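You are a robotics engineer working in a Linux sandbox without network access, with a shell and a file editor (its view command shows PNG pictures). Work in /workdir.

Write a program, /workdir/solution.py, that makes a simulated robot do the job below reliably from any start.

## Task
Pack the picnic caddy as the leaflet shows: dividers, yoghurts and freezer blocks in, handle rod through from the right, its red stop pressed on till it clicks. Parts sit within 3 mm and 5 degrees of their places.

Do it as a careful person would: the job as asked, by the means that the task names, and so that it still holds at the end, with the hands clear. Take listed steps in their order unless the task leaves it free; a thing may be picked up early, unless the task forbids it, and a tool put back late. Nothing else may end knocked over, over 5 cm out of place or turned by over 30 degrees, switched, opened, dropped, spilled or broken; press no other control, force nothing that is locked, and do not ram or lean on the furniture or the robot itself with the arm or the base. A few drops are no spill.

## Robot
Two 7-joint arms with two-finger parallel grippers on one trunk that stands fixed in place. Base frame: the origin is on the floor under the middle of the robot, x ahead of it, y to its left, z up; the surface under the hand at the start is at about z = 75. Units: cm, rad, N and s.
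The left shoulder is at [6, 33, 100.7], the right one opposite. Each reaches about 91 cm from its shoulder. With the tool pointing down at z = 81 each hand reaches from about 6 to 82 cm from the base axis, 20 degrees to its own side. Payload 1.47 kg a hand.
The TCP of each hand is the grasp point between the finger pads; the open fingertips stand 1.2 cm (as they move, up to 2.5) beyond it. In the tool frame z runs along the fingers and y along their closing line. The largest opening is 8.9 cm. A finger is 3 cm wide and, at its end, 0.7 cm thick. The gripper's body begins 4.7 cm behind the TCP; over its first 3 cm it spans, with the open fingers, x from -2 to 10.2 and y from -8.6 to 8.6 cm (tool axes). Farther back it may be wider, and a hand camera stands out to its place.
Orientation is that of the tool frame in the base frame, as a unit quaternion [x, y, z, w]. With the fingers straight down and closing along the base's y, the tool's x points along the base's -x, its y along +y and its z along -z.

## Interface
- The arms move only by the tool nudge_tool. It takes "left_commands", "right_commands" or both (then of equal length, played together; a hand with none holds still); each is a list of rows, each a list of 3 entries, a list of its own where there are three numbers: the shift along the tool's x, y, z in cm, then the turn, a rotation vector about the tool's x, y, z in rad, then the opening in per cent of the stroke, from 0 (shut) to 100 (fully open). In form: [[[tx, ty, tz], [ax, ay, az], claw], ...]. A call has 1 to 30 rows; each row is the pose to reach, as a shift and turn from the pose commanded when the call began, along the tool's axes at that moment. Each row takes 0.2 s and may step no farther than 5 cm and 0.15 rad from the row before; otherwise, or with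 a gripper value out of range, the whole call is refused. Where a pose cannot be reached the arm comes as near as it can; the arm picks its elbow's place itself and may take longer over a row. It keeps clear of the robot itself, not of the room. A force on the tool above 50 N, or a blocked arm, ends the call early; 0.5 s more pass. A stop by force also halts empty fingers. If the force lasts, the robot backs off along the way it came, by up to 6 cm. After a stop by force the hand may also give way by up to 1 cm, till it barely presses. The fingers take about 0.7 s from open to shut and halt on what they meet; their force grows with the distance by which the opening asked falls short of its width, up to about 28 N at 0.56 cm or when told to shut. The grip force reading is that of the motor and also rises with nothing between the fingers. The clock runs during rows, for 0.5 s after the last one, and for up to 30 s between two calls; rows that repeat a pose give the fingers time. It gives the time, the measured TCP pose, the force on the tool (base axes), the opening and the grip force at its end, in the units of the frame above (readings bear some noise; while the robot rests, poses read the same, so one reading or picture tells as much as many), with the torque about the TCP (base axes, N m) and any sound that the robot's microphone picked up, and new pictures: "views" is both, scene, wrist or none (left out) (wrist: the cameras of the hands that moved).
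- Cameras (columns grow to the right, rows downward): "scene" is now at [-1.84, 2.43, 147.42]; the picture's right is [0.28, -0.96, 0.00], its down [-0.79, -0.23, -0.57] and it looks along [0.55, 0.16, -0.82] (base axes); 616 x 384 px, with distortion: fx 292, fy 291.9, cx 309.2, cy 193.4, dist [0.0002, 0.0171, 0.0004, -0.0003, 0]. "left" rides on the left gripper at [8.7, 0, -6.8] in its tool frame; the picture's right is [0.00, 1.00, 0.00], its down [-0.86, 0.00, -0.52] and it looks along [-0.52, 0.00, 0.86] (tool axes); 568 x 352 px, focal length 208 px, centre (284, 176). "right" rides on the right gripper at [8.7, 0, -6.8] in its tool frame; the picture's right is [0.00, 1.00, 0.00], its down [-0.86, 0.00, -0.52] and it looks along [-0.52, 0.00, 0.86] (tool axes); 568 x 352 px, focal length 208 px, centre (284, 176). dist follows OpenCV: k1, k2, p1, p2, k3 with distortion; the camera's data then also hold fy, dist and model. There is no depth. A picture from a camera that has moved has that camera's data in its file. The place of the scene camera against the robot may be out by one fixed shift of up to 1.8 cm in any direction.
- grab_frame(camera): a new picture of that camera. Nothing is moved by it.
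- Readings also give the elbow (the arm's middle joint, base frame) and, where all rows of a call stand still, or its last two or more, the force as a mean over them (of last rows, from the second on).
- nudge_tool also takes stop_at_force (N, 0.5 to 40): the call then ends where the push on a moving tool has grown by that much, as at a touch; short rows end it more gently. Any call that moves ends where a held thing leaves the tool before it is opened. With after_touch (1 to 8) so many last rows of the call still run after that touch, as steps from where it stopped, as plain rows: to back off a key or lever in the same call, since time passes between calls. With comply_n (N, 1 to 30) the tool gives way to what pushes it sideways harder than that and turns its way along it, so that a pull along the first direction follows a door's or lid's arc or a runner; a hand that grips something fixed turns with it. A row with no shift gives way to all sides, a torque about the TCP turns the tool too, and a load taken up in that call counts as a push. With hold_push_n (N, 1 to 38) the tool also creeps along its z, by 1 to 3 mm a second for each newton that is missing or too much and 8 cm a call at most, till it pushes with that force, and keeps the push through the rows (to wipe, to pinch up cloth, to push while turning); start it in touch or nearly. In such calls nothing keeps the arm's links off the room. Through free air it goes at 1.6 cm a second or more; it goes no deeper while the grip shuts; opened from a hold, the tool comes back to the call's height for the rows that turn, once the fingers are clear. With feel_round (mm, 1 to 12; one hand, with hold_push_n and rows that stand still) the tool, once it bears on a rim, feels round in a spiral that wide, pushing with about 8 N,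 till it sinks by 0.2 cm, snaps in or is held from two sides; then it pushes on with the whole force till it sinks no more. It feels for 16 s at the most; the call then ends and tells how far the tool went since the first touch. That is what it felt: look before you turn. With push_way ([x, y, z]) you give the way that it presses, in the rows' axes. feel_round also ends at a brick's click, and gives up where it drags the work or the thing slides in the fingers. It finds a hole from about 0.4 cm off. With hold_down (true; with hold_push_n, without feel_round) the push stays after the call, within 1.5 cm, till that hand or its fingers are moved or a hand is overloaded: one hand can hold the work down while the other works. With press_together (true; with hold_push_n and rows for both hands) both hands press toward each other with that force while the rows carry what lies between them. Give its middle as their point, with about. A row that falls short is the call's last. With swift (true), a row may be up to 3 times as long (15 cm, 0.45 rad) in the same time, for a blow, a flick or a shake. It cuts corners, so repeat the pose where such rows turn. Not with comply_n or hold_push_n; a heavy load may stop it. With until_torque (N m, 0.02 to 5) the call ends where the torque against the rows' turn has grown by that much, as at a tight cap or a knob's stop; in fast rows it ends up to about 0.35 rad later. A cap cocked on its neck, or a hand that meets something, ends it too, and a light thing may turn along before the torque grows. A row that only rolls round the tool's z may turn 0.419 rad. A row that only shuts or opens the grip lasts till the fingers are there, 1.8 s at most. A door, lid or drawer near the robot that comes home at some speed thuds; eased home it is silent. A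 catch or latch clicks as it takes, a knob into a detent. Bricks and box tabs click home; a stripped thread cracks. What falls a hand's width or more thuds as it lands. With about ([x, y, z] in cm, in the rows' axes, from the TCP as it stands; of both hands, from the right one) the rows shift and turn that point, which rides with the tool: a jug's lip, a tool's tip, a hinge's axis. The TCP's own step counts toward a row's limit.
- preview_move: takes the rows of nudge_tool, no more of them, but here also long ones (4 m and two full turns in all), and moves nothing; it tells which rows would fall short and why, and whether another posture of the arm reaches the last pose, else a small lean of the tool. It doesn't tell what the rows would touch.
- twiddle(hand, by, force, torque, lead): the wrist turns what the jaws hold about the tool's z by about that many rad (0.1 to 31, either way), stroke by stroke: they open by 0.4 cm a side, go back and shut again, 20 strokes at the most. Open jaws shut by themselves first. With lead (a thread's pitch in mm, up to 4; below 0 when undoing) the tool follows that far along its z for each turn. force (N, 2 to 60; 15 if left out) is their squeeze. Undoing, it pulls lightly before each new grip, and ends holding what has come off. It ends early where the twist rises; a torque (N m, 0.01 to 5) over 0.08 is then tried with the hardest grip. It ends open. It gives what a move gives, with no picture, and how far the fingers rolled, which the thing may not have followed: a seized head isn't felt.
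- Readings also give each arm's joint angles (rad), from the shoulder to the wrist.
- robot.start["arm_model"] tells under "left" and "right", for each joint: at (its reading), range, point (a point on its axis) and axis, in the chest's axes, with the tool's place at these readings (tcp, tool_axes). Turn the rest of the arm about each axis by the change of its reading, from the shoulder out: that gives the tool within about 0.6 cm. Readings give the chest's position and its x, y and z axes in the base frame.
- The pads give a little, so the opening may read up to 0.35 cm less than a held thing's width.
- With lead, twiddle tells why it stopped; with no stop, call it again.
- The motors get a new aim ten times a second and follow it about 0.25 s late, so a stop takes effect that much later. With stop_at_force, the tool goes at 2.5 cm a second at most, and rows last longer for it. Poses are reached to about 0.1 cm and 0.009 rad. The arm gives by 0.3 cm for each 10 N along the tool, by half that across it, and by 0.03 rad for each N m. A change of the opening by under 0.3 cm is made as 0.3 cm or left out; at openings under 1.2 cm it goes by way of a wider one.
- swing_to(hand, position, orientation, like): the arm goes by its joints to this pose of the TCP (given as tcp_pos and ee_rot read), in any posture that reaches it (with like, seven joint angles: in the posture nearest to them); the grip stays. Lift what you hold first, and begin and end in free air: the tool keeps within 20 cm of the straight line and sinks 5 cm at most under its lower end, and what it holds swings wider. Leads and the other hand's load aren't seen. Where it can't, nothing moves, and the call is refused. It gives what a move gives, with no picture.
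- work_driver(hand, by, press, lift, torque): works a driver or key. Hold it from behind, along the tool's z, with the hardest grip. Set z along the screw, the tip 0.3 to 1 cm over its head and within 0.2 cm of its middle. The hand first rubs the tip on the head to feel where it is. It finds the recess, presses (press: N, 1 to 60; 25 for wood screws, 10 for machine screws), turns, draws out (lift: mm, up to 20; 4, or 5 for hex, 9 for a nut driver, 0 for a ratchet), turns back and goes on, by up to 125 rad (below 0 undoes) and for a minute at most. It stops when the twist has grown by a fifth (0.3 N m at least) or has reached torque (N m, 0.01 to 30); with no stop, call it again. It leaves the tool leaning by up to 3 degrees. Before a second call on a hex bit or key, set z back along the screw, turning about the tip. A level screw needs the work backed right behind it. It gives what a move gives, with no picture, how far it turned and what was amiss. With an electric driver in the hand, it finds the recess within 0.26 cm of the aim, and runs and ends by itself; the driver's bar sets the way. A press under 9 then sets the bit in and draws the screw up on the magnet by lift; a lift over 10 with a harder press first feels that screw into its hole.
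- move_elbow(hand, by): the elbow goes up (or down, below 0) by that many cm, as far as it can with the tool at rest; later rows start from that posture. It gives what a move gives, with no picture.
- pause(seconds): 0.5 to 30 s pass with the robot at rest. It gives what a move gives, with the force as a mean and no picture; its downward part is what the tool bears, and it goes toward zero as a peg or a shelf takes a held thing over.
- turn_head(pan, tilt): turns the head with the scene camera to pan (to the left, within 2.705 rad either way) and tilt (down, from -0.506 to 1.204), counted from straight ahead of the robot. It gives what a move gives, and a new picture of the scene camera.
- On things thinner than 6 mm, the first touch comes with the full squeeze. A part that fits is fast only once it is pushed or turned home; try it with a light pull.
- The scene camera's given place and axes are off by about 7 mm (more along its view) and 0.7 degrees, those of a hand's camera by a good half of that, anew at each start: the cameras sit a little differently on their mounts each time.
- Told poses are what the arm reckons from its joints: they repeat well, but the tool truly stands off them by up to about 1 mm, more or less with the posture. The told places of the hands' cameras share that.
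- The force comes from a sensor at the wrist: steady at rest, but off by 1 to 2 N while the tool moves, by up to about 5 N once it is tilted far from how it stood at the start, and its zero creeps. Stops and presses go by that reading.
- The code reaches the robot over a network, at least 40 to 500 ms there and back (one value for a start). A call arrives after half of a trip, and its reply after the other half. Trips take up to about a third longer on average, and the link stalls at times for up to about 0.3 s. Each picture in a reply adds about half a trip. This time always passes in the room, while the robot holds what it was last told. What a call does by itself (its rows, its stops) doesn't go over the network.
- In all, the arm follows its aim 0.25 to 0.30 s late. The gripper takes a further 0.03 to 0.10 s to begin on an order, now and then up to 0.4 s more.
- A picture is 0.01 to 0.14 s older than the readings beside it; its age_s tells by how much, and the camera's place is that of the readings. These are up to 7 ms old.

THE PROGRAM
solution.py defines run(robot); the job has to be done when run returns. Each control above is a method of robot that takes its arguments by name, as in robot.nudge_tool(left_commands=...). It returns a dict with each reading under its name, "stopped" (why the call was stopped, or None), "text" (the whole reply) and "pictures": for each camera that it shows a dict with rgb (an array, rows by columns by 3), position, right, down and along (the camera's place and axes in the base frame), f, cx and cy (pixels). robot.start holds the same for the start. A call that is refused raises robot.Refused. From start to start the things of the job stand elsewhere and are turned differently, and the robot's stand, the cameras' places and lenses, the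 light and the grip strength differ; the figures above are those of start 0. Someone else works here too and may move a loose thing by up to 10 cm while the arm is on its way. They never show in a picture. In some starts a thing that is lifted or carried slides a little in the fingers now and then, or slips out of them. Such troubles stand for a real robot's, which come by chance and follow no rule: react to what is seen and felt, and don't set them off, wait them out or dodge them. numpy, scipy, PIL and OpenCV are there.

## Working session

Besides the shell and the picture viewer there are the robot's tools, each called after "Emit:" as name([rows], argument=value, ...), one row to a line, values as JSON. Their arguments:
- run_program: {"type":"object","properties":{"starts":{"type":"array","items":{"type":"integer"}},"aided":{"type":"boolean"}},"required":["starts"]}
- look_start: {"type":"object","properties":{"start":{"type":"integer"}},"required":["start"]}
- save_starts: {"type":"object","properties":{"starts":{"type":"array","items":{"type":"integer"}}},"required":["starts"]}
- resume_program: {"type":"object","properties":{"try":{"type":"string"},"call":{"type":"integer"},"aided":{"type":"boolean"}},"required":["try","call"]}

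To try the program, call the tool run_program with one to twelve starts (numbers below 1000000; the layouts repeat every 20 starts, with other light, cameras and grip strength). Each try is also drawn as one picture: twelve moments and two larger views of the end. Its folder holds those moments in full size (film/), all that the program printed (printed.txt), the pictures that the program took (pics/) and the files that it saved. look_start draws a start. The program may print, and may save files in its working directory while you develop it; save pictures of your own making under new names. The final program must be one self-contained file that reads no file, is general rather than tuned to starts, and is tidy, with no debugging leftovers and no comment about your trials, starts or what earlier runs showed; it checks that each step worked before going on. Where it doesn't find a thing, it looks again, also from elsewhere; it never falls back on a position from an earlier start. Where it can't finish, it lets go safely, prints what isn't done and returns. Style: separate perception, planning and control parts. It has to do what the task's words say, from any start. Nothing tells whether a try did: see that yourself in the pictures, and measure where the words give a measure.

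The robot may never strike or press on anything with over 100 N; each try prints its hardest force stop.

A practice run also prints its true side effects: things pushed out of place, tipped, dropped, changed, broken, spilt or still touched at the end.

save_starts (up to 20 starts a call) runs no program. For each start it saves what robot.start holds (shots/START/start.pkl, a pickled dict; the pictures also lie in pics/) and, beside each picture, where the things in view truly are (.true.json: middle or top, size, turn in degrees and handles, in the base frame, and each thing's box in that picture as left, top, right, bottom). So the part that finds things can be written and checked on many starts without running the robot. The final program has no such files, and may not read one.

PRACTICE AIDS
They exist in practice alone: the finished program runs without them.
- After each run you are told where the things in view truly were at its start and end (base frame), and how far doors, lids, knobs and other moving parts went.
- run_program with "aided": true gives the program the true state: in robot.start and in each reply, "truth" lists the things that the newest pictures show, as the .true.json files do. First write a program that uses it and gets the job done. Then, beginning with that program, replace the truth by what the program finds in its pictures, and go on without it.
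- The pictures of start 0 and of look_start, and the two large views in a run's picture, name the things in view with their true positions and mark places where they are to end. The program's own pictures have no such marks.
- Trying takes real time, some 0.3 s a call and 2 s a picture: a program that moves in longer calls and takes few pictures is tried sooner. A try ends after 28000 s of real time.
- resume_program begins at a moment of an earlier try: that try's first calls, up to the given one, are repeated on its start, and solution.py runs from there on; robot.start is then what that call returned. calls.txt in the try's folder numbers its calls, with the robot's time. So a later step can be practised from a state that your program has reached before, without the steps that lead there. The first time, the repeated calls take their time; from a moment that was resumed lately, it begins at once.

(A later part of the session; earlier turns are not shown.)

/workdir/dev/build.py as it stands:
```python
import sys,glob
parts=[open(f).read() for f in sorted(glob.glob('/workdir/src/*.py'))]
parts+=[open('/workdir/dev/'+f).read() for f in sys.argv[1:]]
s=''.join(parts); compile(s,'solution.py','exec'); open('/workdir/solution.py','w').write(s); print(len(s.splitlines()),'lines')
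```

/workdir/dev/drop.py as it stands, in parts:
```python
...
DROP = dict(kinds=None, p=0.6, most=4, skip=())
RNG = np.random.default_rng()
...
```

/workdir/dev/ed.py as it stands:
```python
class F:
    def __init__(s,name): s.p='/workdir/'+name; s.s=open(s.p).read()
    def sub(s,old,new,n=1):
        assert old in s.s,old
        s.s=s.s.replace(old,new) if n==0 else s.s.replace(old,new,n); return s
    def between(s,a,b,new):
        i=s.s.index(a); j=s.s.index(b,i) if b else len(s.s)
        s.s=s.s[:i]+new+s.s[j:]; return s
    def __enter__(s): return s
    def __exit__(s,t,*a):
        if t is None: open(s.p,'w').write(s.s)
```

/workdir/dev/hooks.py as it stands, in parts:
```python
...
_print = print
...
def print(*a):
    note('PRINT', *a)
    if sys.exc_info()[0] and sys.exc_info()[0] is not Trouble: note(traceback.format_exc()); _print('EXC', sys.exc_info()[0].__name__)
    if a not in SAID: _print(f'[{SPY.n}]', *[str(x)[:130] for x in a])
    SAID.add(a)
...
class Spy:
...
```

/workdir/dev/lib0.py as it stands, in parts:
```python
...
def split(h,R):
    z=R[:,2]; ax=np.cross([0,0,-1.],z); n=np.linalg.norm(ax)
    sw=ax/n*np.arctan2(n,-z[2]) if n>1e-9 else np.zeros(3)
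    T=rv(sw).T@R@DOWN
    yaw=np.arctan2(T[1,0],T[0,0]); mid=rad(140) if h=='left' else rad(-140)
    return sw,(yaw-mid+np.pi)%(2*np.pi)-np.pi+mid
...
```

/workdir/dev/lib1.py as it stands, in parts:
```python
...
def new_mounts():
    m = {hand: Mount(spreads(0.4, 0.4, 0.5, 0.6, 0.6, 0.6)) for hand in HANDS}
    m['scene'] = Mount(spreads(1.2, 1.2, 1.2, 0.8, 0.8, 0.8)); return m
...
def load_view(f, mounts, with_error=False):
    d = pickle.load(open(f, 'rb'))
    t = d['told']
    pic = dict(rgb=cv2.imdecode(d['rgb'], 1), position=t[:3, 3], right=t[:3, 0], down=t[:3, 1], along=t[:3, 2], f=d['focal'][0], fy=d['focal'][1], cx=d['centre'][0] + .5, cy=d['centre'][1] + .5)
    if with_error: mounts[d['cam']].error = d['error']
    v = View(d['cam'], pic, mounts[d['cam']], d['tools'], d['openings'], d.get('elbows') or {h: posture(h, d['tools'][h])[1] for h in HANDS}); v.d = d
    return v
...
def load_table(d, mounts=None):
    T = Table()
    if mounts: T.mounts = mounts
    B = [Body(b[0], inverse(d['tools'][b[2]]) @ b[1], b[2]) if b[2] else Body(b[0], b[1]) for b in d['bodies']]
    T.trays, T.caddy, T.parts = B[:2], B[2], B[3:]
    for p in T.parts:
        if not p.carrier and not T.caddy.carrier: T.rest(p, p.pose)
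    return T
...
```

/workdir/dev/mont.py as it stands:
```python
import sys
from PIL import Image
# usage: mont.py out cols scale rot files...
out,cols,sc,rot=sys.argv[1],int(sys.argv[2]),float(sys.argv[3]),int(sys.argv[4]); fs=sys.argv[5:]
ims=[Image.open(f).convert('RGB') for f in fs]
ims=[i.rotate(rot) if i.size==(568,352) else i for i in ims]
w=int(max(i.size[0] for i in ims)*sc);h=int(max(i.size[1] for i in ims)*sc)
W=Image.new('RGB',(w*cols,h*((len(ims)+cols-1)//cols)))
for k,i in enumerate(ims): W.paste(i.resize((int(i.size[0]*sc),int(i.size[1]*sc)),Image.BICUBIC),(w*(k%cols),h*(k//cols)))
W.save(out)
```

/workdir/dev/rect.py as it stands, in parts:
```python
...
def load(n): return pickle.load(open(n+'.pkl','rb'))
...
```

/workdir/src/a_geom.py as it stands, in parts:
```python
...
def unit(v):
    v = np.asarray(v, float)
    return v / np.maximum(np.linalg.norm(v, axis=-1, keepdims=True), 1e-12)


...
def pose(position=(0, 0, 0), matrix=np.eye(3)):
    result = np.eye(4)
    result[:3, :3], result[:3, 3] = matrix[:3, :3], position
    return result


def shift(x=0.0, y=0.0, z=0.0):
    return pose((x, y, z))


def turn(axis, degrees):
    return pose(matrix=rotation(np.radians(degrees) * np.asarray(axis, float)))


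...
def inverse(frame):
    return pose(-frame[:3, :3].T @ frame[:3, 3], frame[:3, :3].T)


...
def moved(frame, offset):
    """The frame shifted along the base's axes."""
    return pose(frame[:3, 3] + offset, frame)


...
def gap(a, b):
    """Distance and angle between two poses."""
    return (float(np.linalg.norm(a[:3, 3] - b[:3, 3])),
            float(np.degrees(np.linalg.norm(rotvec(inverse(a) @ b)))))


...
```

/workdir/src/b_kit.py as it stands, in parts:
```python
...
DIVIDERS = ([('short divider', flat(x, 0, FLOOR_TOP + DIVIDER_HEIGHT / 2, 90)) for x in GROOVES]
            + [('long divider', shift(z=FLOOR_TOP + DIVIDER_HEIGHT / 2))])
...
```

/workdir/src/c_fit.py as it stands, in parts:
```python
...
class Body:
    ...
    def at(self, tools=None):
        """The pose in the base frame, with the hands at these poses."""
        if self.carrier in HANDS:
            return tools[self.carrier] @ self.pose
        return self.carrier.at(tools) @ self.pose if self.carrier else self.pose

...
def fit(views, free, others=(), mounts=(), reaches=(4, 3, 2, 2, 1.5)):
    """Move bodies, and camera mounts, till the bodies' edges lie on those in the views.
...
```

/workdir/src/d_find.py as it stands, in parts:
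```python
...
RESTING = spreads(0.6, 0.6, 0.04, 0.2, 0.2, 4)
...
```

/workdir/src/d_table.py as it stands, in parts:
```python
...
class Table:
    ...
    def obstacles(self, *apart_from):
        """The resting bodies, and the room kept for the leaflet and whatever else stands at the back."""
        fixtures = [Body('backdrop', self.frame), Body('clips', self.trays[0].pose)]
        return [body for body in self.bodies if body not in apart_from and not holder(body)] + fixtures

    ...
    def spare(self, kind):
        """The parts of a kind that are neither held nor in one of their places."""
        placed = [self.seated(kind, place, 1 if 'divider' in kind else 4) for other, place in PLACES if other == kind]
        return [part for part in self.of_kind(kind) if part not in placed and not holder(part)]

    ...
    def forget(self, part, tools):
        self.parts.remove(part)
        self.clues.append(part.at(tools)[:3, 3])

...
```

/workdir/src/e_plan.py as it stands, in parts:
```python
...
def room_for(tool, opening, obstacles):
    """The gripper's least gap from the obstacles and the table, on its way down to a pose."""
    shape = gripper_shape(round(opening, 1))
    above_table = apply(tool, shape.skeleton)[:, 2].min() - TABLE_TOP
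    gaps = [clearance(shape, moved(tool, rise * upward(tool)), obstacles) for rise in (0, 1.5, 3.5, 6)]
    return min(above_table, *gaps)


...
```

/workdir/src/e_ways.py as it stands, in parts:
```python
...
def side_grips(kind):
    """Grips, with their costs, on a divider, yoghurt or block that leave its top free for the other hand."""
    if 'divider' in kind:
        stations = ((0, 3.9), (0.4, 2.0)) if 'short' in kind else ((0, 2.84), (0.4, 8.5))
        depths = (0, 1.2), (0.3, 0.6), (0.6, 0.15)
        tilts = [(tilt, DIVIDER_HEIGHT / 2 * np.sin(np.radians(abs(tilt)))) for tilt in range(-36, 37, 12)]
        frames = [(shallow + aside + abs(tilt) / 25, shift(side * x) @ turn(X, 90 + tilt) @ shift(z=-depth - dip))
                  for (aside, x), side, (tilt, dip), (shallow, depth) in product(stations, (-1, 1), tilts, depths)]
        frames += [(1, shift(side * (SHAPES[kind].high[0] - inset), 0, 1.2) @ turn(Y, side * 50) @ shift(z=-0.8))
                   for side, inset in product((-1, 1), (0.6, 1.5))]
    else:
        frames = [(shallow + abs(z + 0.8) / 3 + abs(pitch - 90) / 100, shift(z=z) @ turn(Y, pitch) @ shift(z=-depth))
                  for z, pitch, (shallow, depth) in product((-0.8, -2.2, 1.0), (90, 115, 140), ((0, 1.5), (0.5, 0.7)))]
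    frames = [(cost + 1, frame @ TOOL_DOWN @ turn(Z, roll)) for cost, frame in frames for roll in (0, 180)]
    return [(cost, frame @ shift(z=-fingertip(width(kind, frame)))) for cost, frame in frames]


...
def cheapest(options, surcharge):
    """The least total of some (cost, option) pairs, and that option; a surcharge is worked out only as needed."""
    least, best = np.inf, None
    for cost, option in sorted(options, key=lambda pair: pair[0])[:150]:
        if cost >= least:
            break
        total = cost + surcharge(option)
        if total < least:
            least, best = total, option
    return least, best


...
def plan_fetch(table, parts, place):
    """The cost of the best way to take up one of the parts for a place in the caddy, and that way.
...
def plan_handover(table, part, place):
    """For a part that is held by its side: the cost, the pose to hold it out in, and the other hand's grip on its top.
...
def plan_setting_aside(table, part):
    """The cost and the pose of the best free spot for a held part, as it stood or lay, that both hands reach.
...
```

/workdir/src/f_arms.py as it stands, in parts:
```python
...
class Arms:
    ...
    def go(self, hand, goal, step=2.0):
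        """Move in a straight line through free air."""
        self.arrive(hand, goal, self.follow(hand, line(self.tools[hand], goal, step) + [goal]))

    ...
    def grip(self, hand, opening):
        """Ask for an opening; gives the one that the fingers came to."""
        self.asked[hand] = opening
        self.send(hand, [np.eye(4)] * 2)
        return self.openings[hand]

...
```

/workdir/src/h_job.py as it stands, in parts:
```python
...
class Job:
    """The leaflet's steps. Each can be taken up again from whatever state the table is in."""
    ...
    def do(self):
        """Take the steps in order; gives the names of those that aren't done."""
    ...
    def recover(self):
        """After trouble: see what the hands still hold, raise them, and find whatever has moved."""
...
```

View /tmp/a.png

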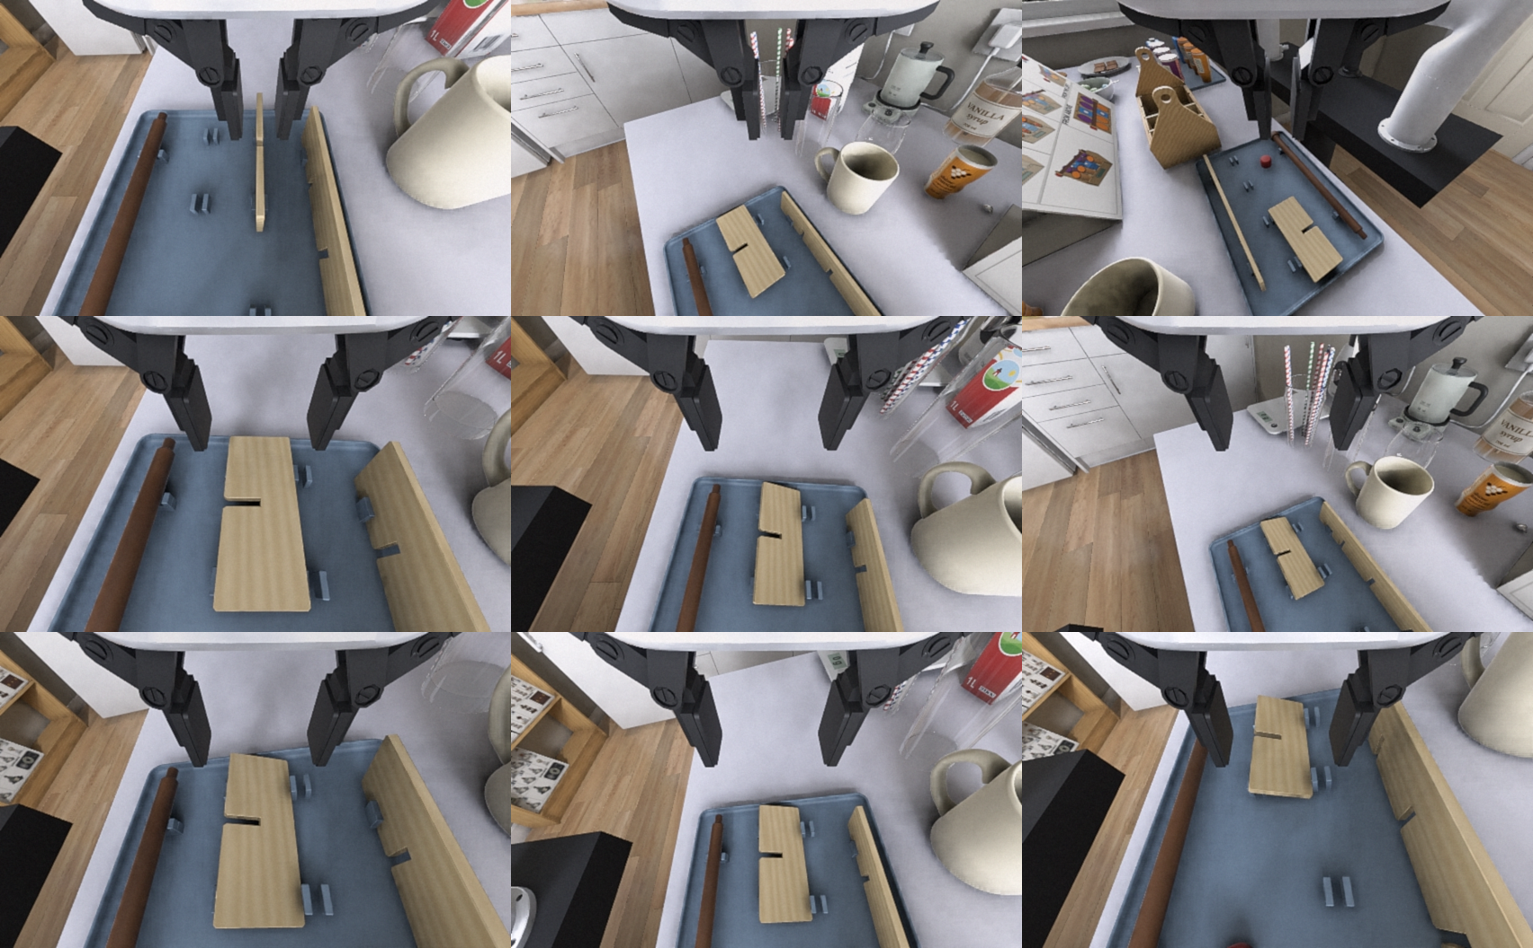

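```bash
cd /workdir && python dev/build.py hooks.py
```

```text
2643 lines
```

Emit:
run_program(starts=[1006], aided=true)

```text
start 1006: the program ran to its end; ended at 1157 s after 506 calls; force stops 0; side effects: none; picture: runs/043_start1006/film.png
truly, at the start (base frame, cm): wooden picnic caddy middle [55.7, 1.1, 82.8], turned -86.0 degrees; short divider middle [46.2, 38.4, 77.8], turned -92.0 degrees; short divider middle [45.7, 23.6, 77.8], turned -92.0 degrees; short divider middle [41.2, 38.5, 77.8], turned -92.0 degrees; long divider middle [50.7, 30.8, 77.8], turned -92.0 degrees; handle rod middle [35.5, 31.3, 77.0], turned -76.0 degrees; sealed grape yoghurt middle [47.2, -20.2, 80.3], turned -87.0 degrees; sealed grape yoghurt middle [47.6, -27.8, 80.3], turned -87.0 degrees; sealed grape yoghurt middle [48.1, -35.4, 80.3], turned -87.0 degrees; blue freezer block middle [48.5, -43.0, 80.2], turned -87.0 degrees; sealed orange yoghurt middle [38.0, -20.7, 80.3], turned -87.0 degrees; sealed orange yoghurt middle [38.4, -28.3, 80.3], turned -87.0 degrees; sealed orange yoghurt middle [38.9, -35.9, 80.3], turned -87.0 degrees; blue freezer block middle [39.3, -43.5, 80.2], turned -87.0 degrees; red end stop middle [40.3, 23.8, 76.3], turned -92.0 degrees; right caddy tray middle [43.2, -31.8, 75.6], turned -87.0 degrees
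truly, at the end (base frame, cm): wooden picnic caddy middle [52.3, 1.0, 82.8], turned -90.0 degrees; short divider middle [52.3, -4.7, 78.1], turned 0.0 degrees; short divider middle [52.3, 6.6, 78.1], turned 0.0 degrees; short divider middle [52.3, 1.0, 78.1], turned 0.0 degrees; long divider middle [52.4, 0.9, 78.1], turned -90.0 degrees; handle rod middle [52.3, 0.8, 88.9], turned -180.0 degrees; sealed grape yoghurt middle [55.2, -1.9, 80.6], turned -90.0 degrees; sealed grape yoghurt middle [55.2, 9.5, 80.6], turned -90.0 degrees; sealed grape yoghurt middle [55.1, -7.5, 80.6], turned -90.0 degrees; blue freezer block middle [49.5, -1.8, 80.5], turned -90.0 degrees; sealed orange yoghurt middle [49.6, 9.5, 80.6], turned -90.0 degrees; sealed orange yoghurt middle [49.5, -7.5, 80.6], turned 42.0 degrees; sealed orange yoghurt middle [49.5, 3.8, 80.6], turned 89.0 degrees; blue freezer block middle [55.3, 3.9, 80.5], turned -92.0 degrees; red end stop middle [52.3, 14.0, 88.9], turned 0.0 degrees; right caddy tray middle [43.2, -31.8, 75.6], turned -87.0 degrees
[268] put in the orange yoghurt: the right hand fell short by 36.7 cm (stopped in row 5 (right hand): the held thing left the tool; the 
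[363] thread the rod: the left hand fell short by 35.5 cm (stopped in row 4 (left hand): the held thing left the tool; the commanded pos
[506] The caddy is packed.
calls 506 clock 1157
```

```bash
cd /workdir && grep -n "STEP\|plan short\|grip left short" runs/043_start1006/notes.txt | head -14 | cut -c1-160; ls runs/043_start1006/v00[89]*.pkl runs/043_start1006/v010*.pkl | xargs -n1 basename | tr '\n' ' '; cat dev/drop.py dev/cfg.py | head -60; ls dev
```

```text
1:0 0 STEP find the kit
3:25 52 STEP turn the label to the front
12:41 110 STEP put in the short divider
13:41 110   plan short divider 0.7 left [45.61 23.57 77.85] tool z [-0. -0. -1.] grip [0.   0.   1.81] yaw 88 open 2.2 0.2s
16:48 127   grip left short divider asked 0 got 0.49 26.8
25:67 166 STEP put in the short divider
26:67 166   plan short divider 0.03 left [41.08 38.62 77.83] tool z [-0. -0. -1.] grip [0.   0.   1.81] yaw 88 open 2.2 0.1s
29:75 185   grip left short divider asked 0 got 0.49 26.9
38:93 220 STEP put in the short divider
39:93 220   plan short divider 0.7 left [46.1  38.44 77.84] tool z [-0. -0. -1.] grip [0.   0.   1.81] yaw 88 open 2.2 0.1s
42:101 239   grip left short divider asked 0 got 0.49 26.1
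52:123 277 STEP put in the long divider
67:151 332 STEP put in the freezer block
78:168 372 STEP put in the freezer block
v0080.pkl v0081.pkl v0083.pkl v0084.pkl v0086.pkl v0087.pkl v0092.pkl v0093.pkl v0098.pkl v0106.pkl v0107.pkl v0109.pkl 
# ---- development: emulated slips ----
DROP = dict(kinds=None, p=0.6, most=4, skip=())
RNG = np.random.default_rng()
_pick = Pilot.pick
DROPS = []
def pick(self, way, lift=2.5):
    _pick(self, way, lift)
    hand, part = way.hand, way.part
    fresh = not any(k == part.kind and n == len([p for p in self.table.of_kind(k) if p.carrier is self.table.caddy]) for k, n in DROPS)
    if lift < 2 or not fresh or len(DROPS) >= DROP['most'] or not any(k in part.kind for k in DROP['kinds']) or RNG.random() > DROP['p']: return
    DROPS.append((part.kind, len([p for p in self.table.of_kind(part.kind) if p.carrier is self.table.caddy])))
    t = self.tools[hand]; h = RNG.uniform(0.5, 5); a = RNG.uniform(0, 6.28); tilt = RNG.uniform(*DROP.get('tilt', (0, 22)))
    goal = pose(t[:3, 3] + h * Z, turn((np.cos(a), np.sin(a), 0), tilt) @ t)
    note('DROP', part.kind, round(h, 1), round(tilt))
    self.go(hand, goal); asked = self.asked[hand]
    self.grip(hand, self.openings[hand] + 1.6); self.go(hand, moved(goal, 5 * Z)); self.grip(hand, asked)
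    self.check_hold(hand)
Pilot.pick = pick
_steps = Job.steps
Job.steps = lambda s: [st for st in _steps(s) if not any(k in st[0] for k in DROP['skip'])]
DROP.update(kinds=('rod','stop'), p=0.9, most=2, skip=('yoghurt','block','divider'), tilt=(0,20))
allmock.sh
ba.py
build.py
c1.py
c10.py
c2.py
c3.py
c4.py
c5.py
c6.py
c7.py
c8.py
c9.py
camstats.pkl
cfg.py
drop.py
ed.py
err_src.py
feat.pkl
final_err.py
from.cfg
he_left14.npy
he_right14.npy
hooks.py
jumps.py
k1.py
k10.py
k11.py
k12.py
k13.py
k14.py
k15.py
k16.py
k17.py
k2.py
k20.py
k21.py
k22.py
k3.py
k4.py
k5.py
k6.py
k7.py
k8.py
k9.py
lib0.py
lib1.py
m1.py
m10.py
m11.py
m12.py
m14.pkl
m2.py
m3.py
m4.py
m5.py
m6.py
m7.py
m8.py
m9.py
meas.py
measure.py
mock.py
mont.py
moved.py
p1.py
p2.py
p3.py
p4.py
place_err.py
prof.py
q1.py
r1.py
r2.py
r3.py
reach.py
reach2.py
rect.py
s1.py
t1.py
t2.py
t3.py
t4.py
t5.py
t_from.py
t_unwind.py
w1.py
who_moved.py
```

```bash
cd /workdir && cat > dev/t_slip.py <<'EOF'

def run(robot):
    """Go on after a slip, from a logged table state."""
    global SPY
    SPY = Spy(robot)
    import pickle
    cfg = eval(open('/workdir/dev/from.cfg').read())
    src = open('/workdir/dev/lib1.py').read().split('def load_table')[1].split('def true_err')[0]
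    exec('def load_table' + src, globals())
    J = Job(SPY); d = pickle.load(open(cfg['state'], 'rb')); T = load_table(d); T.known = True
    for f in cfg['mounts']:
        m = pickle.load(open(f, 'rb')); T.mounts[m['cam']].error, T.mounts[m['cam']].gains = m['error'], m['gains']
    J.table = J.pilot.table = T
    lost = [p for p in T.spare(cfg['kind'])][0]
    T.forget(lost, None)
    J.pilot.grip('left', 1.25)
    J.recover()
    steps = J.steps()[cfg['step']]; J.steps = lambda: list(steps)
    _print(J.do()[:3])
EOF
python - <<'EOF'
import pickle, glob
for f in sorted(glob.glob('/workdir/runs/043_start1006/v00[0-9]*.pkl')):
    d = pickle.load(open(f, 'rb')); print(f[-8:-4], d['cam'][0], end='; ')
EOF
echo "dict(state='/workdir/runs/043_start1006/v0098.pkl', kind='short divider', mounts=['/workdir/runs/043_start1006/v00%d.pkl' % n for n in (41, 92, 93)], step=slice(4,5))" > dev/from.cfg; python dev/build.py hooks.py t_slip.py
```

```text
0001 s; 0002 l; 0003 r; 0006 r; 0008 r; 0010 r; 0012 r; 0016 l; 0018 l; 0020 l; 0022 l; 0025 s; 0029 l; 0040 l; 0041 s; 0045 l; 0054 l; 0055 r; 0057 l; 0058 r; 0060 l; 0061 r; 0066 l; 0067 r; 0072 l; 0080 l; 0081 r; 0083 l; 0084 r; 0086 l; 0087 r; 0092 l; 0093 r; 0098 l; 2662 lines
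```

Emit:
resume_program(try="042_start1006", call=104, aided=true)

```text
start 1006: the program ran to its end; ended at 507 s after 105 calls; force stops 0; side effects: none; picture: runs/044_start1006/film.png
truly, at the start (base frame, cm): wooden picnic caddy middle [55.7, 1.1, 82.8], turned -86.0 degrees; short divider middle [46.2, 38.4, 77.8], turned -92.0 degrees; short divider middle [45.7, 23.6, 77.8], turned -92.0 degrees; short divider middle [41.2, 38.5, 77.8], turned -92.0 degrees; long divider middle [50.7, 30.8, 77.8], turned -92.0 degrees; handle rod middle [35.5, 31.3, 77.0], turned -76.0 degrees; sealed grape yoghurt middle [47.2, -20.2, 80.3], turned -87.0 degrees; sealed grape yoghurt middle [47.6, -27.8, 80.3], turned -87.0 degrees; sealed grape yoghurt middle [48.1, -35.4, 80.3], turned -87.0 degrees; blue freezer block middle [48.5, -43.0, 80.2], turned -87.0 degrees; sealed orange yoghurt middle [38.0, -20.7, 80.3], turned -87.0 degrees; sealed orange yoghurt middle [38.4, -28.3, 80.3], turned -87.0 degrees; sealed orange yoghurt middle [38.9, -35.9, 80.3], turned -87.0 degrees; blue freezer block middle [39.3, -43.5, 80.2], turned -87.0 degrees; red end stop middle [40.3, 23.8, 76.3], turned -92.0 degrees; right caddy tray middle [43.2, -31.8, 75.6], turned -87.0 degrees
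truly, at the end (base frame, cm): wooden picnic caddy middle [52.3, 1.2, 82.8], turned -89.0 degrees; short divider middle [52.4, -4.4, 78.1], turned 1.0 degrees; short divider middle [52.2, 6.9, 78.1], turned 1.0 degrees; short divider middle [52.2, 1.2, 78.1], turned 1.0 degrees; long divider middle [54.9, 29.4, 77.8], turned -99.0 degrees; handle rod middle [40.9, 31.4, 76.8], turned 177.0 degrees; sealed grape yoghurt middle [47.2, -20.2, 80.3], turned -87.0 degrees; sealed grape yoghurt middle [47.6, -27.8, 80.3], turned -87.0 degrees; sealed grape yoghurt middle [48.1, -35.4, 80.3], turned -87.0 degrees; blue freezer block middle [48.5, -43.0, 80.2], turned -87.0 degrees; sealed orange yoghurt middle [38.0, -20.7, 80.3], turned -87.0 degrees; sealed orange yoghurt middle [38.4, -28.3, 80.3], turned -87.0 degrees; sealed orange yoghurt middle [38.9, -35.9, 80.3], turned -87.0 degrees; blue freezer block middle [39.3, -43.5, 80.2], turned -87.0 degrees; red end stop middle [43.5, 23.6, 76.3], turned -99.0 degrees; right caddy tray middle [43.2, -31.8, 75.6], turned -87.0 degrees
[22] put in the short divider: the short divider is not between the fingers
[42] put in the short divider: the fingers met something on their way to the short divider
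['seat the long divider', 'seat the freezer block', 'seat the freezer block']
```

```bash
cd /workdir && cut -c1-230 runs/044_start1006/notes.txt | head -90
```

```text
0 0 FORGET short divider [46.1  38.44 77.84]
1 244 RECOVER
4 244   see s+l+r | caddy s0.96 d0.13/0.6 err[-0.05 -0.01  0.1 ] tilt 0
4 244   see s+l+r | long divider s0.95 d0.07/0.3 err[-0.05  0.03  0.02] tilt 0 | rod s0.96 d0.03/0.2 err[-0.09  0.03 -0.02] tilt 90
12 264   see l+l+l+l | caddy s0.97 d0.14/0.1 err[-0.04 -0.15  0.07] tilt 0
12 264   see l+l+l+l | long divider s0.97 d0.05/0.1 err[-0.04 -0.02  0.03] tilt 0 | rod s0.98 d0.06/0.1 err[-0.08 -0.02  0.01] tilt 90 | stop s0.98 d0.08/0.0 err[-0.05 -0.11 -0.02] tilt 0
12 264 STEP put in the short divider
12 264   plan short divider 1.82 left [43.07 39.32 77.25] tool z [ 0.03  0.   -1.  ] grip [ 3.9  -2.19  0.  ] yaw 90 open 6.5 0.6s
12 264   plan short divider 1.82 left [43.07 39.32 77.25] tool z [ 0.03  0.   -1.  ] grip [ 3.9  -2.19  0.  ] yaw 90 open 6.5 0.7s
18 286   see l | short divider s0.94 d0.04/0.1 err[-0.12  0.01  0.21] tilt 90
20 289   feel left 7 False short [-0.02 -0.01  0.01] [-0.1  0.1  0.3]
21 291    ! nudge_tool stopped in row 2 (left hand): the held thing left the tool; the commanded pose is now the measured one | heard: None
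22 292 PRINT put in the short divider: the short divider is not between the fingers
22 292 RECOVER
26 294   see s+l+r | caddy s0.97 d0.14/0.1 err[-0.06 -0.01  0.07] tilt 0
26 294 FORGET short divider [43.08 39.31 77.21]
26 294   see s+l+r | rod s0.35 d0.00/0.0 err[-5.48 -0.12  0.21] tilt 89
26 294 FORGET rod [35.42 31.28 77.01]
34 314   see l+l+l+l | caddy s0.96 d0.14/0.1 err[-0.03 -0.14  0.06] tilt 0
34 314   see l+l+l+l | long divider s0.46 d0.00/0.0 err[-4.24  1.38  0.03] tilt 0 | stop s0.26 d0.00/0.0 err[-3.35  0.09 -0.02] tilt 0
34 314 FORGET long divider [50.66 30.78 77.83]
34 314 FORGET stop [40.15 23.69 76.28]
34 314   plan short divider 3.21 left [48.43 38.73 76.66] tool z [ 0.03 -0.   -1.  ] grip [-3.9  -1.14  0.51] yaw 81 open 6.29 1.6s
34 314   plan short divider 3.21 left [48.43 38.73 76.66] tool z [ 0.03 -0.   -1.  ] grip [-3.9  -1.14  0.51] yaw 81 open 6.29 1.6s
40 353   see l | short divider s0.94 d0.02/0.1 err[-0.08  0.04  0.14] tilt 68
42 360   feel left 4 True short [0.01 0.04 1.61] [-1.1  0.1  2. ]
42 360 PRINT put in the short divider: the fingers met something on their way to the short divider
42 360 RECOVER
46 362   see s+l+r | caddy s0.98 d0.13/0.1 err[-0.06 -0.01  0.06] tilt 0
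46 362 FORGET short divider [48.42 38.74 76.64]
46 362   see s+l+r | long divider s0.91 d0.05/0.1 err[ 0.03  0.04 -0.22] tilt 0 | rod s0.95 d0.10/0.1 err[-0.12 -0.13  0.06] tilt 89
54 382   see l+l+l+l | caddy s0.95 d0.12/0.1 err[-0.06 -0.13  0.06] tilt 0
54 382   see l+l+l+l | long divider s0.95 d0.10/0.2 err[-0.03 -0.01 -0.16] tilt 0 | rod s0.98 d0.08/0.2 err[-0.09 -0.05  0.04] tilt 89 | stop s0.97 d0.04/0.0 err[-0.13 -0.05 -0.01] tilt 0
54 382   rest short divider  [48.42 38.72 76.71] [-0.91  0.14  0.38] 0.97
54 382   plan short divider 3.48 left [48.42 38.72 76.71] tool z [ 0.03 -0.   -1.  ] grip [-2.   -1.14  0.51] yaw 81 open 6.29 1.8s
54 382   plan short divider 3.48 left [48.42 38.72 76.71] tool z [ 0.03 -0.   -1.  ] grip [-2.   -1.14  0.51] yaw 81 open 6.29 1.8s
60 405   see l | short divider s0.87 d0.03/0.1 err[-0.08  0.02  0.18] tilt 68
63 415   feel left 4 True short [ 0.   -0.03  0.41] [-0.3  0.1  1.2]
65 418   grip left short divider asked 0 got 4.55 28.2
66 420   handover 2.44 [ 0.4  -0.45  0.8 ] [2.81 0.   1.68] [-0.41  0.   -0.91] 0.7s
75 442   see l+r | short divider@l s0.96 d0.08/0.1 err[-0.11  0.04  0.05] tilt 37
77 448   feel right 7 False short [ 0.05 -0.03  0.02] [ 0.6  0.7 -1.6]
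78 449   grip right short divider asked 0 got 0.53 26.1
87 471   see l+r | caddy s0.97 d0.18/0.1 err[-0.09  0.04  0.06] tilt 0 | short divider@r s0.92 d0.11/0.9 err[-0.02 -0.03 -0.07] tilt 0
88 476   feel right 6 False short [-0.04 -0.02 -0.07] [ 0.3  0.9 -0.6]
90 476   see l+r | caddy s0.95 d0.01/0.0 err[-0.08  0.04  0.06] tilt 0 | short divider@r s0.97 d0.10/1.1 err[-0.05  0.05 -0.06] tilt 1
93 478   see l+r | caddy s0.95 d0.01/0.0 err[-0.07  0.05  0.06] tilt 0 | short divider@r s0.95 d0.03/0.2 err[-0.06  0.09  0.  ] tilt 0
96 480   see l+r | caddy s0.95 d0.01/0.0 err[-0.08  0.05  0.06] tilt 0 | short divider@r s0.96 d0.02/0.1 err[-0.07  0.07 -0.  ] tilt 0
97 485   feel right 3 False short [ 0.01 -0.01  0.  ] [ 0.5  0.5 -0.6]
98 491   feel right 5 True short [0.   0.   0.34] [ 0.3  0.7 -0.2]
98 491   rest short divider in caddy [5.68 0.   3.1 ] [0. 0. 1.] 0.96
102 495   see l+r | caddy s0.95 d0.06/0.1 err[-0.11  0.1   0.07] tilt 0 | short divider s0.87 d0.00/0.0 err[-0.09  0.01  0.01] tilt 0
```

```bash
cd /workdir && sed -n '1,200p' runs/044_start1006/log.txt | awk '$1>=17 && $1<=23' | cut -c1-250; ls runs/044_start1006/film; cd runs/044_start1006; python ../../dev/mont.py /tmp/a.png 2 0.62 0 o0018.jpg o0025.jpg o0040.jpg o0060.jpg
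```

```text
17 nudge_tool 286.2 {'stop_at_force': 10} ('L', 9, [42.96, 43.24, 81.37], [10.49, 34.51, 130.09], [0.166, -0.021, -0.438], -1.827, 6.47, [-0.2, 0.0, 0.5]) 
19 nudge_tool 287.8 {} ('L', 2, [43.07, 43.17, 80.2], [11.61, 34.3, 129.89], [0.168, 0.019, -0.435], -1.857, 6.47, [-0.1, 0.0, 0.4]) 
20 nudge_tool 289.0 {'stop_at_force': 7} ('L', 2, [43.0, 43.19, 79.42], [12.3, 34.19, 129.82], [0.166, 0.044, -0.431], -1.874, 6.47, [-0.1, 0.1, 0.3]) 
21 nudge_tool 290.7 {} ('L', 2, [42.99, 43.23, 79.43], [12.19, 34.21, 129.82], [0.166, 0.04, -0.431], -1.88, 0.0, [-0.2, -0.3, 0.6]) STOP
22 nudge_tool 292.3 {} ('L', 2, [42.93, 43.25, 79.49], [12.12, 34.2, 129.81], [0.166, 0.038, -0.433], -1.876, 6.47, [-1.4, 0.2, 0.8]) 
23 nudge_tool 294.2 {} ('L', 6, [42.92, 43.25, 89.21], [4.4, 35.29, 130.3], [0.141, -0.227, -0.408], -1.754, 6.53, [-0.1, 0.0, 0.4]) 
00_0s.png
01_28s.png
02_52s.png
03_104s.png
04_135s.png
05_163s.png
06_209s.png
07_244s.png
08_295s.png
09_363s.png
10_428s.png
11_507s.png
```

View /tmp/a.png

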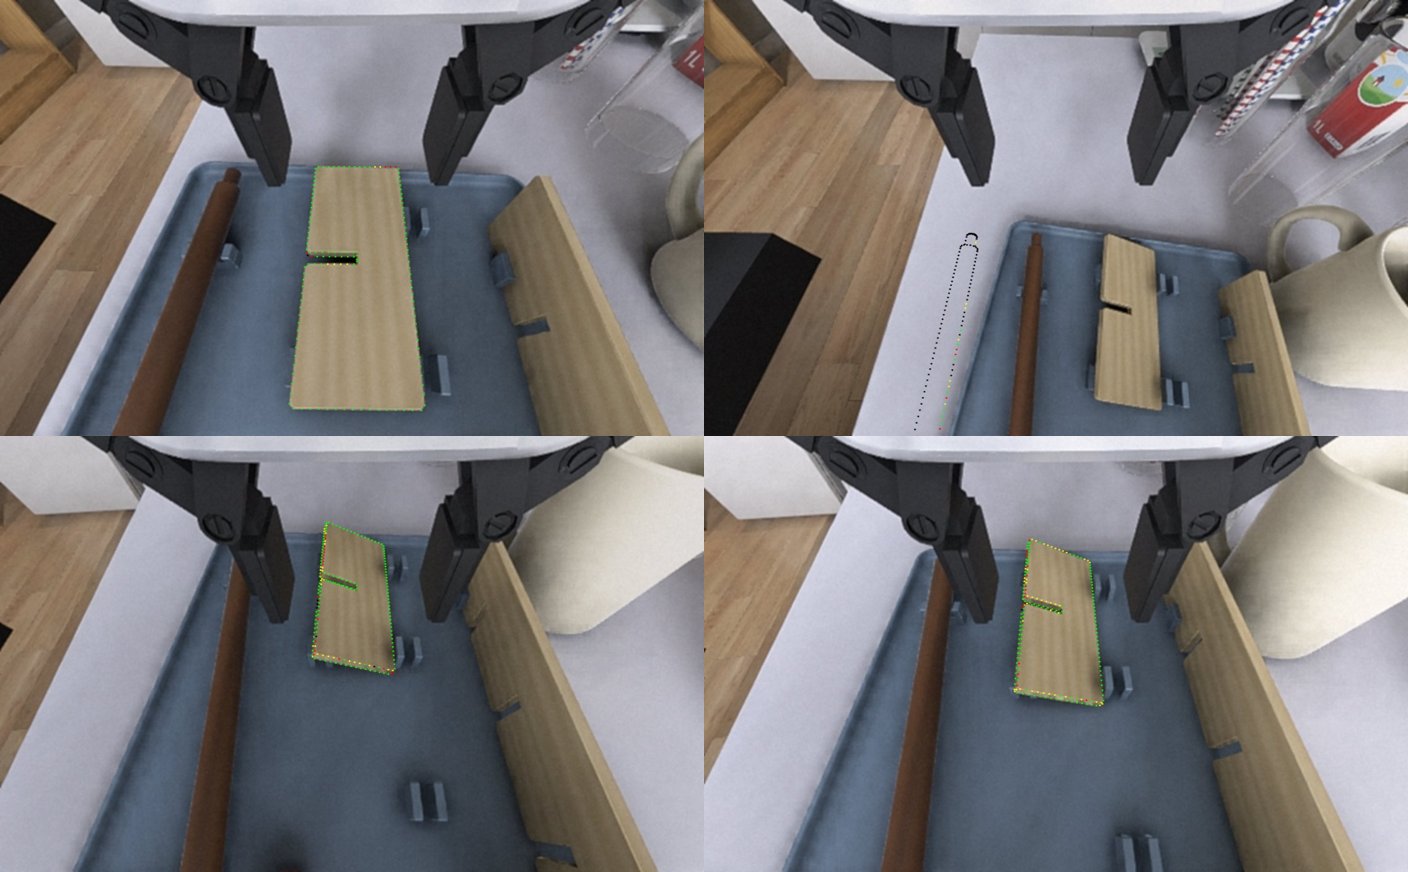

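```bash
cd /workdir && export OMP_NUM_THREADS=1 OPENBLAS_NUM_THREADS=1 && python - <<'EOF'
import sys; sys.path.insert(0, 'dev')
from ed import F
with F('src/e_ways.py') as f:
    f.sub("""        stations = ((0, 3.9), (0.4, 2.0)) if 'short' in kind else ((0, 2.84), (0.4, 8.5))
        depths = (0, 1.2), (0.3, 0.6), (0.6, 0.15)
""", """        stations = list(zip((0, 0.4, 0.6, 0.7), (3.9, 2.0, 1.0, 0) if 'short' in kind else (2.84, 8.5, 6.0, 0)))
        depths = (0, 1.2), (0.4, 0.6), (1.6, 0.15)
""")
    f.sub("key=lambda pair: pair[0])[:150]", "key=lambda pair: pair[0])[:400]")
EOF
cat > dev/k23.py <<'EOF'
exec(open('/workdir/dev/lib1.py').read())
R = '/workdir/runs/044_start1006/'
def show(T, p):
    t0 = time.time(); place = [pl for k, pl in DIVIDERS if k == p.kind][-1]
    c, w = plan_fetch(T, [p], place)
    print('plan', round(c, 2), w.hand, 'grip', w.grip[:3, 3], 'tool z', (p.at() @ w.grip)[:3, 2], 'open', round(w.opening, 2), 'room', round(room_for(p.at() @ w.grip, w.opening, T.obstacles(p)), 2), f'{time.time() - t0:.1f}s')
    o = p.pose; p.origin = o; p.pose, p.carrier = inverse(w.grip), w.hand
    t0 = time.time(); c, fr, g = plan_handover(T, p, place); print('  handover', round(c, 2), g[:3, 3], g[:3, 2], f'{time.time() - t0:.1f}s')
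    c, fr = plan_setting_aside(T, p); print('  aside', round(c, 2), (inverse(T.frame) @ fr)[:3, 3], fr[:3, 2])
    p.pose, p.carrier = o, None
d = pickle.load(open(R + 'v0018.pkl', 'rb')); T = load_table(d)
p = T.spare('short divider')[0]; L = T.trays[0].pose
print((inverse(L) @ p.pose)[:3, 3]); show(T, p)
p.pose = L @ shift(-8.0, 0.25, 1.6) @ turn(X, 68); show(T, p)
p.pose = L @ shift(-7.0, 0.25, 1.6) @ turn(Z, 5) @ turn(X, 68); show(T, p)
p.pose = T.frame @ shift(0, -5, 0.25) @ turn(X, 90); show(T, p)
T.parts.remove(p); p = T.spare('long divider')[0]
p.pose = L @ shift(0.3, 5.6, 2.1) @ turn(X, 90); show(T, p)
p.pose = L @ shift(0.3, 5.0, 1.6) @ turn(X, 68); show(T, p)
p.pose = L @ shift(0.3, 11.0, 1.1) @ turn(X, -70); show(T, p)
# how well the tray is seen
for ns in ((6, 8, 10, 12), (28, 30, 32, 34)):
    M = new_mounts(); V = [load_view(R + 'v%04d.pkl' % n, M, True) for n in ns]
    for v in V: v.mount.gains = v.d['gains']
    T = load_table(V[0].d, M); t = T.trays[0]; o = t.pose
    fit(V, {t: RESTING}, T.bodies, reaches=(8, 6, 4, 3, 2)); print('tray', t.support, t.tint, gap(o, t.pose))
EOF
python dev/k23.py
```

```text
[-7.98  0.24  2.27]
plan 1.69 left grip [-1.   -1.14  0.  ] tool z [ 0.03  0.   -1.  ] open 6.5 room 0.88 0.8s
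  handover 2.45 [2.81 0.   1.68] [-0.41  0.   -0.91] 0.8s
  aside 12.64 [-4.23 -2.    0.34] [ 1.    0.01 -0.03]
plan 4.99 left grip [1.   1.14 0.51] tool z [ 0.04 -0.   -1.  ] open 6.29 room 0.24 5.2s
  handover 3.88 [-2.81  0.    1.68] [ 0.41 -0.   -0.91] 0.9s
  aside 0.85 [-4.23 -2.    1.14] [-0.93 -0.01  0.37]
plan 4.99 left grip [-1.    1.14  0.51] tool z [ 0.04 -0.   -1.  ] open 6.29 room 0.24 4.9s
  handover 4.52 [ 2.81 -0.    2.88] [-0.41  0.   -0.91] 1.0s
  aside 0.86 [-4.23 -2.    1.14] [-0.93 -0.01  0.37]
plan 2.96 left grip [3.9  2.19 0.  ] tool z [-0.  0. -1.] open 6.5 room 0.42 2.9s
  handover 1.1 [-0.31  0.    1.78] [ 0.21 -0.   -0.98] 0.4s
  aside 0.89 [ 4.23 -2.    0.25] [-1.   -0.01  0.  ]
plan 1.71 left grip [0.   1.14 0.  ] tool z [ 0. -0. -1.] open 6.5 room 0.6 0.7s
  handover 6.03 [-3.15  0.    1.78] [ 0.21 -0.   -0.98] 0.5s
  aside 12.49 [ 0.   -2.    0.28] [-1.   -0.01 -0.  ]
plan 4.39 left grip [2.84 1.14 0.51] tool z [ 0.04 -0.   -1.  ] open 6.29 room 0.24 3.6s
  handover 1.0 [-3.15  0.    2.98] [ 0.21 -0.   -0.98] 0.4s
  aside 1.19 [ 0.   -5.    1.15] [-0.93 -0.01  0.37]
plan 4.85 left grip [ 2.84 -1.14  0.51] tool z [-0.07  0.   -1.  ] open 6.29 room 0.05 4.4s
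  handover 1.66 [-3.15  0.    2.98] [ 0.21 -0.   -0.98] 0.5s
  aside 1.81 [ 0.   -5.    1.09] [0.94 0.01 0.34]
tray 0.7699796570789228 0.8507210182246928 (0.3927970586878486, 0.22400058316186558)
tray 0.2951629050682428 0.3584607351545294 (1.2569206879522903, 1.597722565799442)
```

```bash
cd /workdir && python dev/build.py hooks.py t_slip.py
```

```text
2662 lines
```

Emit:
resume_program(try="042_start1006", call=104, aided=true)

```text
start 1006: the program ran to its end; ended at 380 s after 58 calls; force stops 0; side effects: none; picture: runs/045_start1006/film.png
truly, at the start (base frame, cm): wooden picnic caddy middle [55.7, 1.1, 82.8], turned -86.0 degrees; short divider middle [46.2, 38.4, 77.8], turned -92.0 degrees; short divider middle [45.7, 23.6, 77.8], turned -92.0 degrees; short divider middle [41.2, 38.5, 77.8], turned -92.0 degrees; long divider middle [50.7, 30.8, 77.8], turned -92.0 degrees; handle rod middle [35.5, 31.3, 77.0], turned -76.0 degrees; sealed grape yoghurt middle [47.2, -20.2, 80.3], turned -87.0 degrees; sealed grape yoghurt middle [47.6, -27.8, 80.3], turned -87.0 degrees; sealed grape yoghurt middle [48.1, -35.4, 80.3], turned -87.0 degrees; blue freezer block middle [48.5, -43.0, 80.2], turned -87.0 degrees; sealed orange yoghurt middle [38.0, -20.7, 80.3], turned -87.0 degrees; sealed orange yoghurt middle [38.4, -28.3, 80.3], turned -87.0 degrees; sealed orange yoghurt middle [38.9, -35.9, 80.3], turned -87.0 degrees; blue freezer block middle [39.3, -43.5, 80.2], turned -87.0 degrees; red end stop middle [40.3, 23.8, 76.3], turned -92.0 degrees; right caddy tray middle [43.2, -31.8, 75.6], turned -87.0 degrees
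truly, at the end (base frame, cm): wooden picnic caddy middle [52.3, 1.2, 82.8], turned -89.0 degrees; short divider middle [52.4, -4.5, 78.1], turned 1.0 degrees; short divider middle [52.2, 6.8, 78.1], turned 1.0 degrees; short divider middle [52.2, 1.2, 78.1], turned 1.0 degrees; long divider middle [50.7, 30.8, 77.8], turned -92.0 degrees; handle rod middle [35.5, 31.3, 77.0], turned -84.0 degrees; sealed grape yoghurt middle [47.2, -20.2, 80.3], turned -87.0 degrees; sealed grape yoghurt middle [47.6, -27.8, 80.3], turned -87.0 degrees; sealed grape yoghurt middle [48.1, -35.4, 80.3], turned -87.0 degrees; blue freezer block middle [48.5, -43.0, 80.2], turned -87.0 degrees; sealed orange yoghurt middle [38.0, -20.7, 80.3], turned -87.0 degrees; sealed orange yoghurt middle [38.4, -28.3, 80.3], turned -87.0 degrees; sealed orange yoghurt middle [38.9, -35.9, 80.3], turned -87.0 degrees; blue freezer block middle [39.3, -43.5, 80.2], turned -87.0 degrees; red end stop middle [40.2, 23.8, 76.3], turned -92.0 degrees; left caddy tray middle [42.7, 31.1, 75.9], turned -92.0 degrees
['seat the long divider', 'seat the freezer block', 'seat the freezer block']
```

```bash
cd /workdir && cut -c1-170 runs/045_start1006/notes.txt | sed -n '8,24p'
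```

```text
12 263   plan short divider 1.68 left [43.07 39.32 77.26] tool z [ 0.03  0.   -1.  ] grip [-1.   -1.14  0.  ] yaw 90 open 6.5 0.7s
12 263   plan short divider 1.68 left [43.07 39.32 77.26] tool z [ 0.03  0.   -1.  ] grip [-1.   -1.14  0.  ] yaw 90 open 6.5 0.7s
18 285   see l | short divider s0.93 d0.04/0.1 err[-0.11  0.01  0.23] tilt 90
20 289   feel left 7 False short [0.04 0.01 0.01] [-0.1  0.1  0.4]
21 291   grip left short divider asked 0 got 4.79 27.6
22 292   handover 2.46 [ 0.41 -0.65  0.65] [2.81 0.   1.68] [-0.41  0.   -0.91] 0.7s
31 316   see l+r | short divider@l s0.98 d0.10/0.4 err[-0.03  0.12 -0.01] tilt 48
33 322   feel right 7 False short [ 0.01  0.06 -0.02] [ 0.8  0.6 -1.5]
34 323   grip right short divider asked 0 got 0.53 26.4
43 346   see l+r | caddy s0.97 d0.18/0.1 err[-0.09  0.03  0.06] tilt 0 | short divider@r s0.86 d0.08/0.6 err[-0.03 -0.01  0.02] tilt 0
44 350   feel right 6 False short [ 0.   -0.08 -0.01] [ 0.1  0.6 -0.4]
46 350   see l+r | caddy s0.94 d0.01/0.0 err[-0.09  0.04  0.07] tilt 0 | short divider@r s0.99 d0.04/0.9 err[-0.06  0.09  0.02] tilt 0
49 353   see l+r | caddy s0.94 d0.01/0.0 err[-0.09  0.03  0.06] tilt 0 | short divider@r s0.96 d0.03/0.5 err[-0.09  0.03  0.04] tilt 0
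50 357   feel right 3 False short [0.02 0.03 0.03] [ 0.1  0.6 -0.4]
51 363   feel right 5 True short [0.01 0.05 0.42] [0.  0.5 0.4]
51 363   rest short divider in caddy [5.68 0.   3.1 ] [0. 0. 1.] 0.96
55 367   see l+r | caddy s0.96 d0.09/0.1 err[-0.11  0.04  0.07] tilt 0 | short divider s0.94 d0.00/0.0 err[-0.09  0.06  0.01] tilt 0
```

```bash
cd /workdir && cp -r src old/src_045 && python - <<'EOF'
import sys; sys.path.insert(0, 'dev')
from ed import F
with F('dev/drop.py') as f:
    f.sub("h = RNG.uniform(0.5, 5)", "h = RNG.uniform(*DROP.get('h', (0.5, 5)))")
    f.sub("goal = pose(t[:3, 3] + h * Z,", "goal = pose(t[:3, 3] + h * Z + RNG.uniform(0, DROP.get('side', 0)) * unit((self.table.caddy.pose - t)[:3, 3] * [1, 1, 0]),")
    f.sub("self.go(hand, goal); asked", "self.go(hand, moved(t, h * Z)); self.go(hand, goal); asked")
EOF
echo "DROP.update(kinds=('divider',), p=1.0, most=4, skip=('yoghurt','block','rod','stop','check'), tilt=(0,10), h=(4,10), side=2.0)" > dev/cfg.py; python dev/build.py hooks.py drop.py cfg.py
```

```text
2665 lines
```

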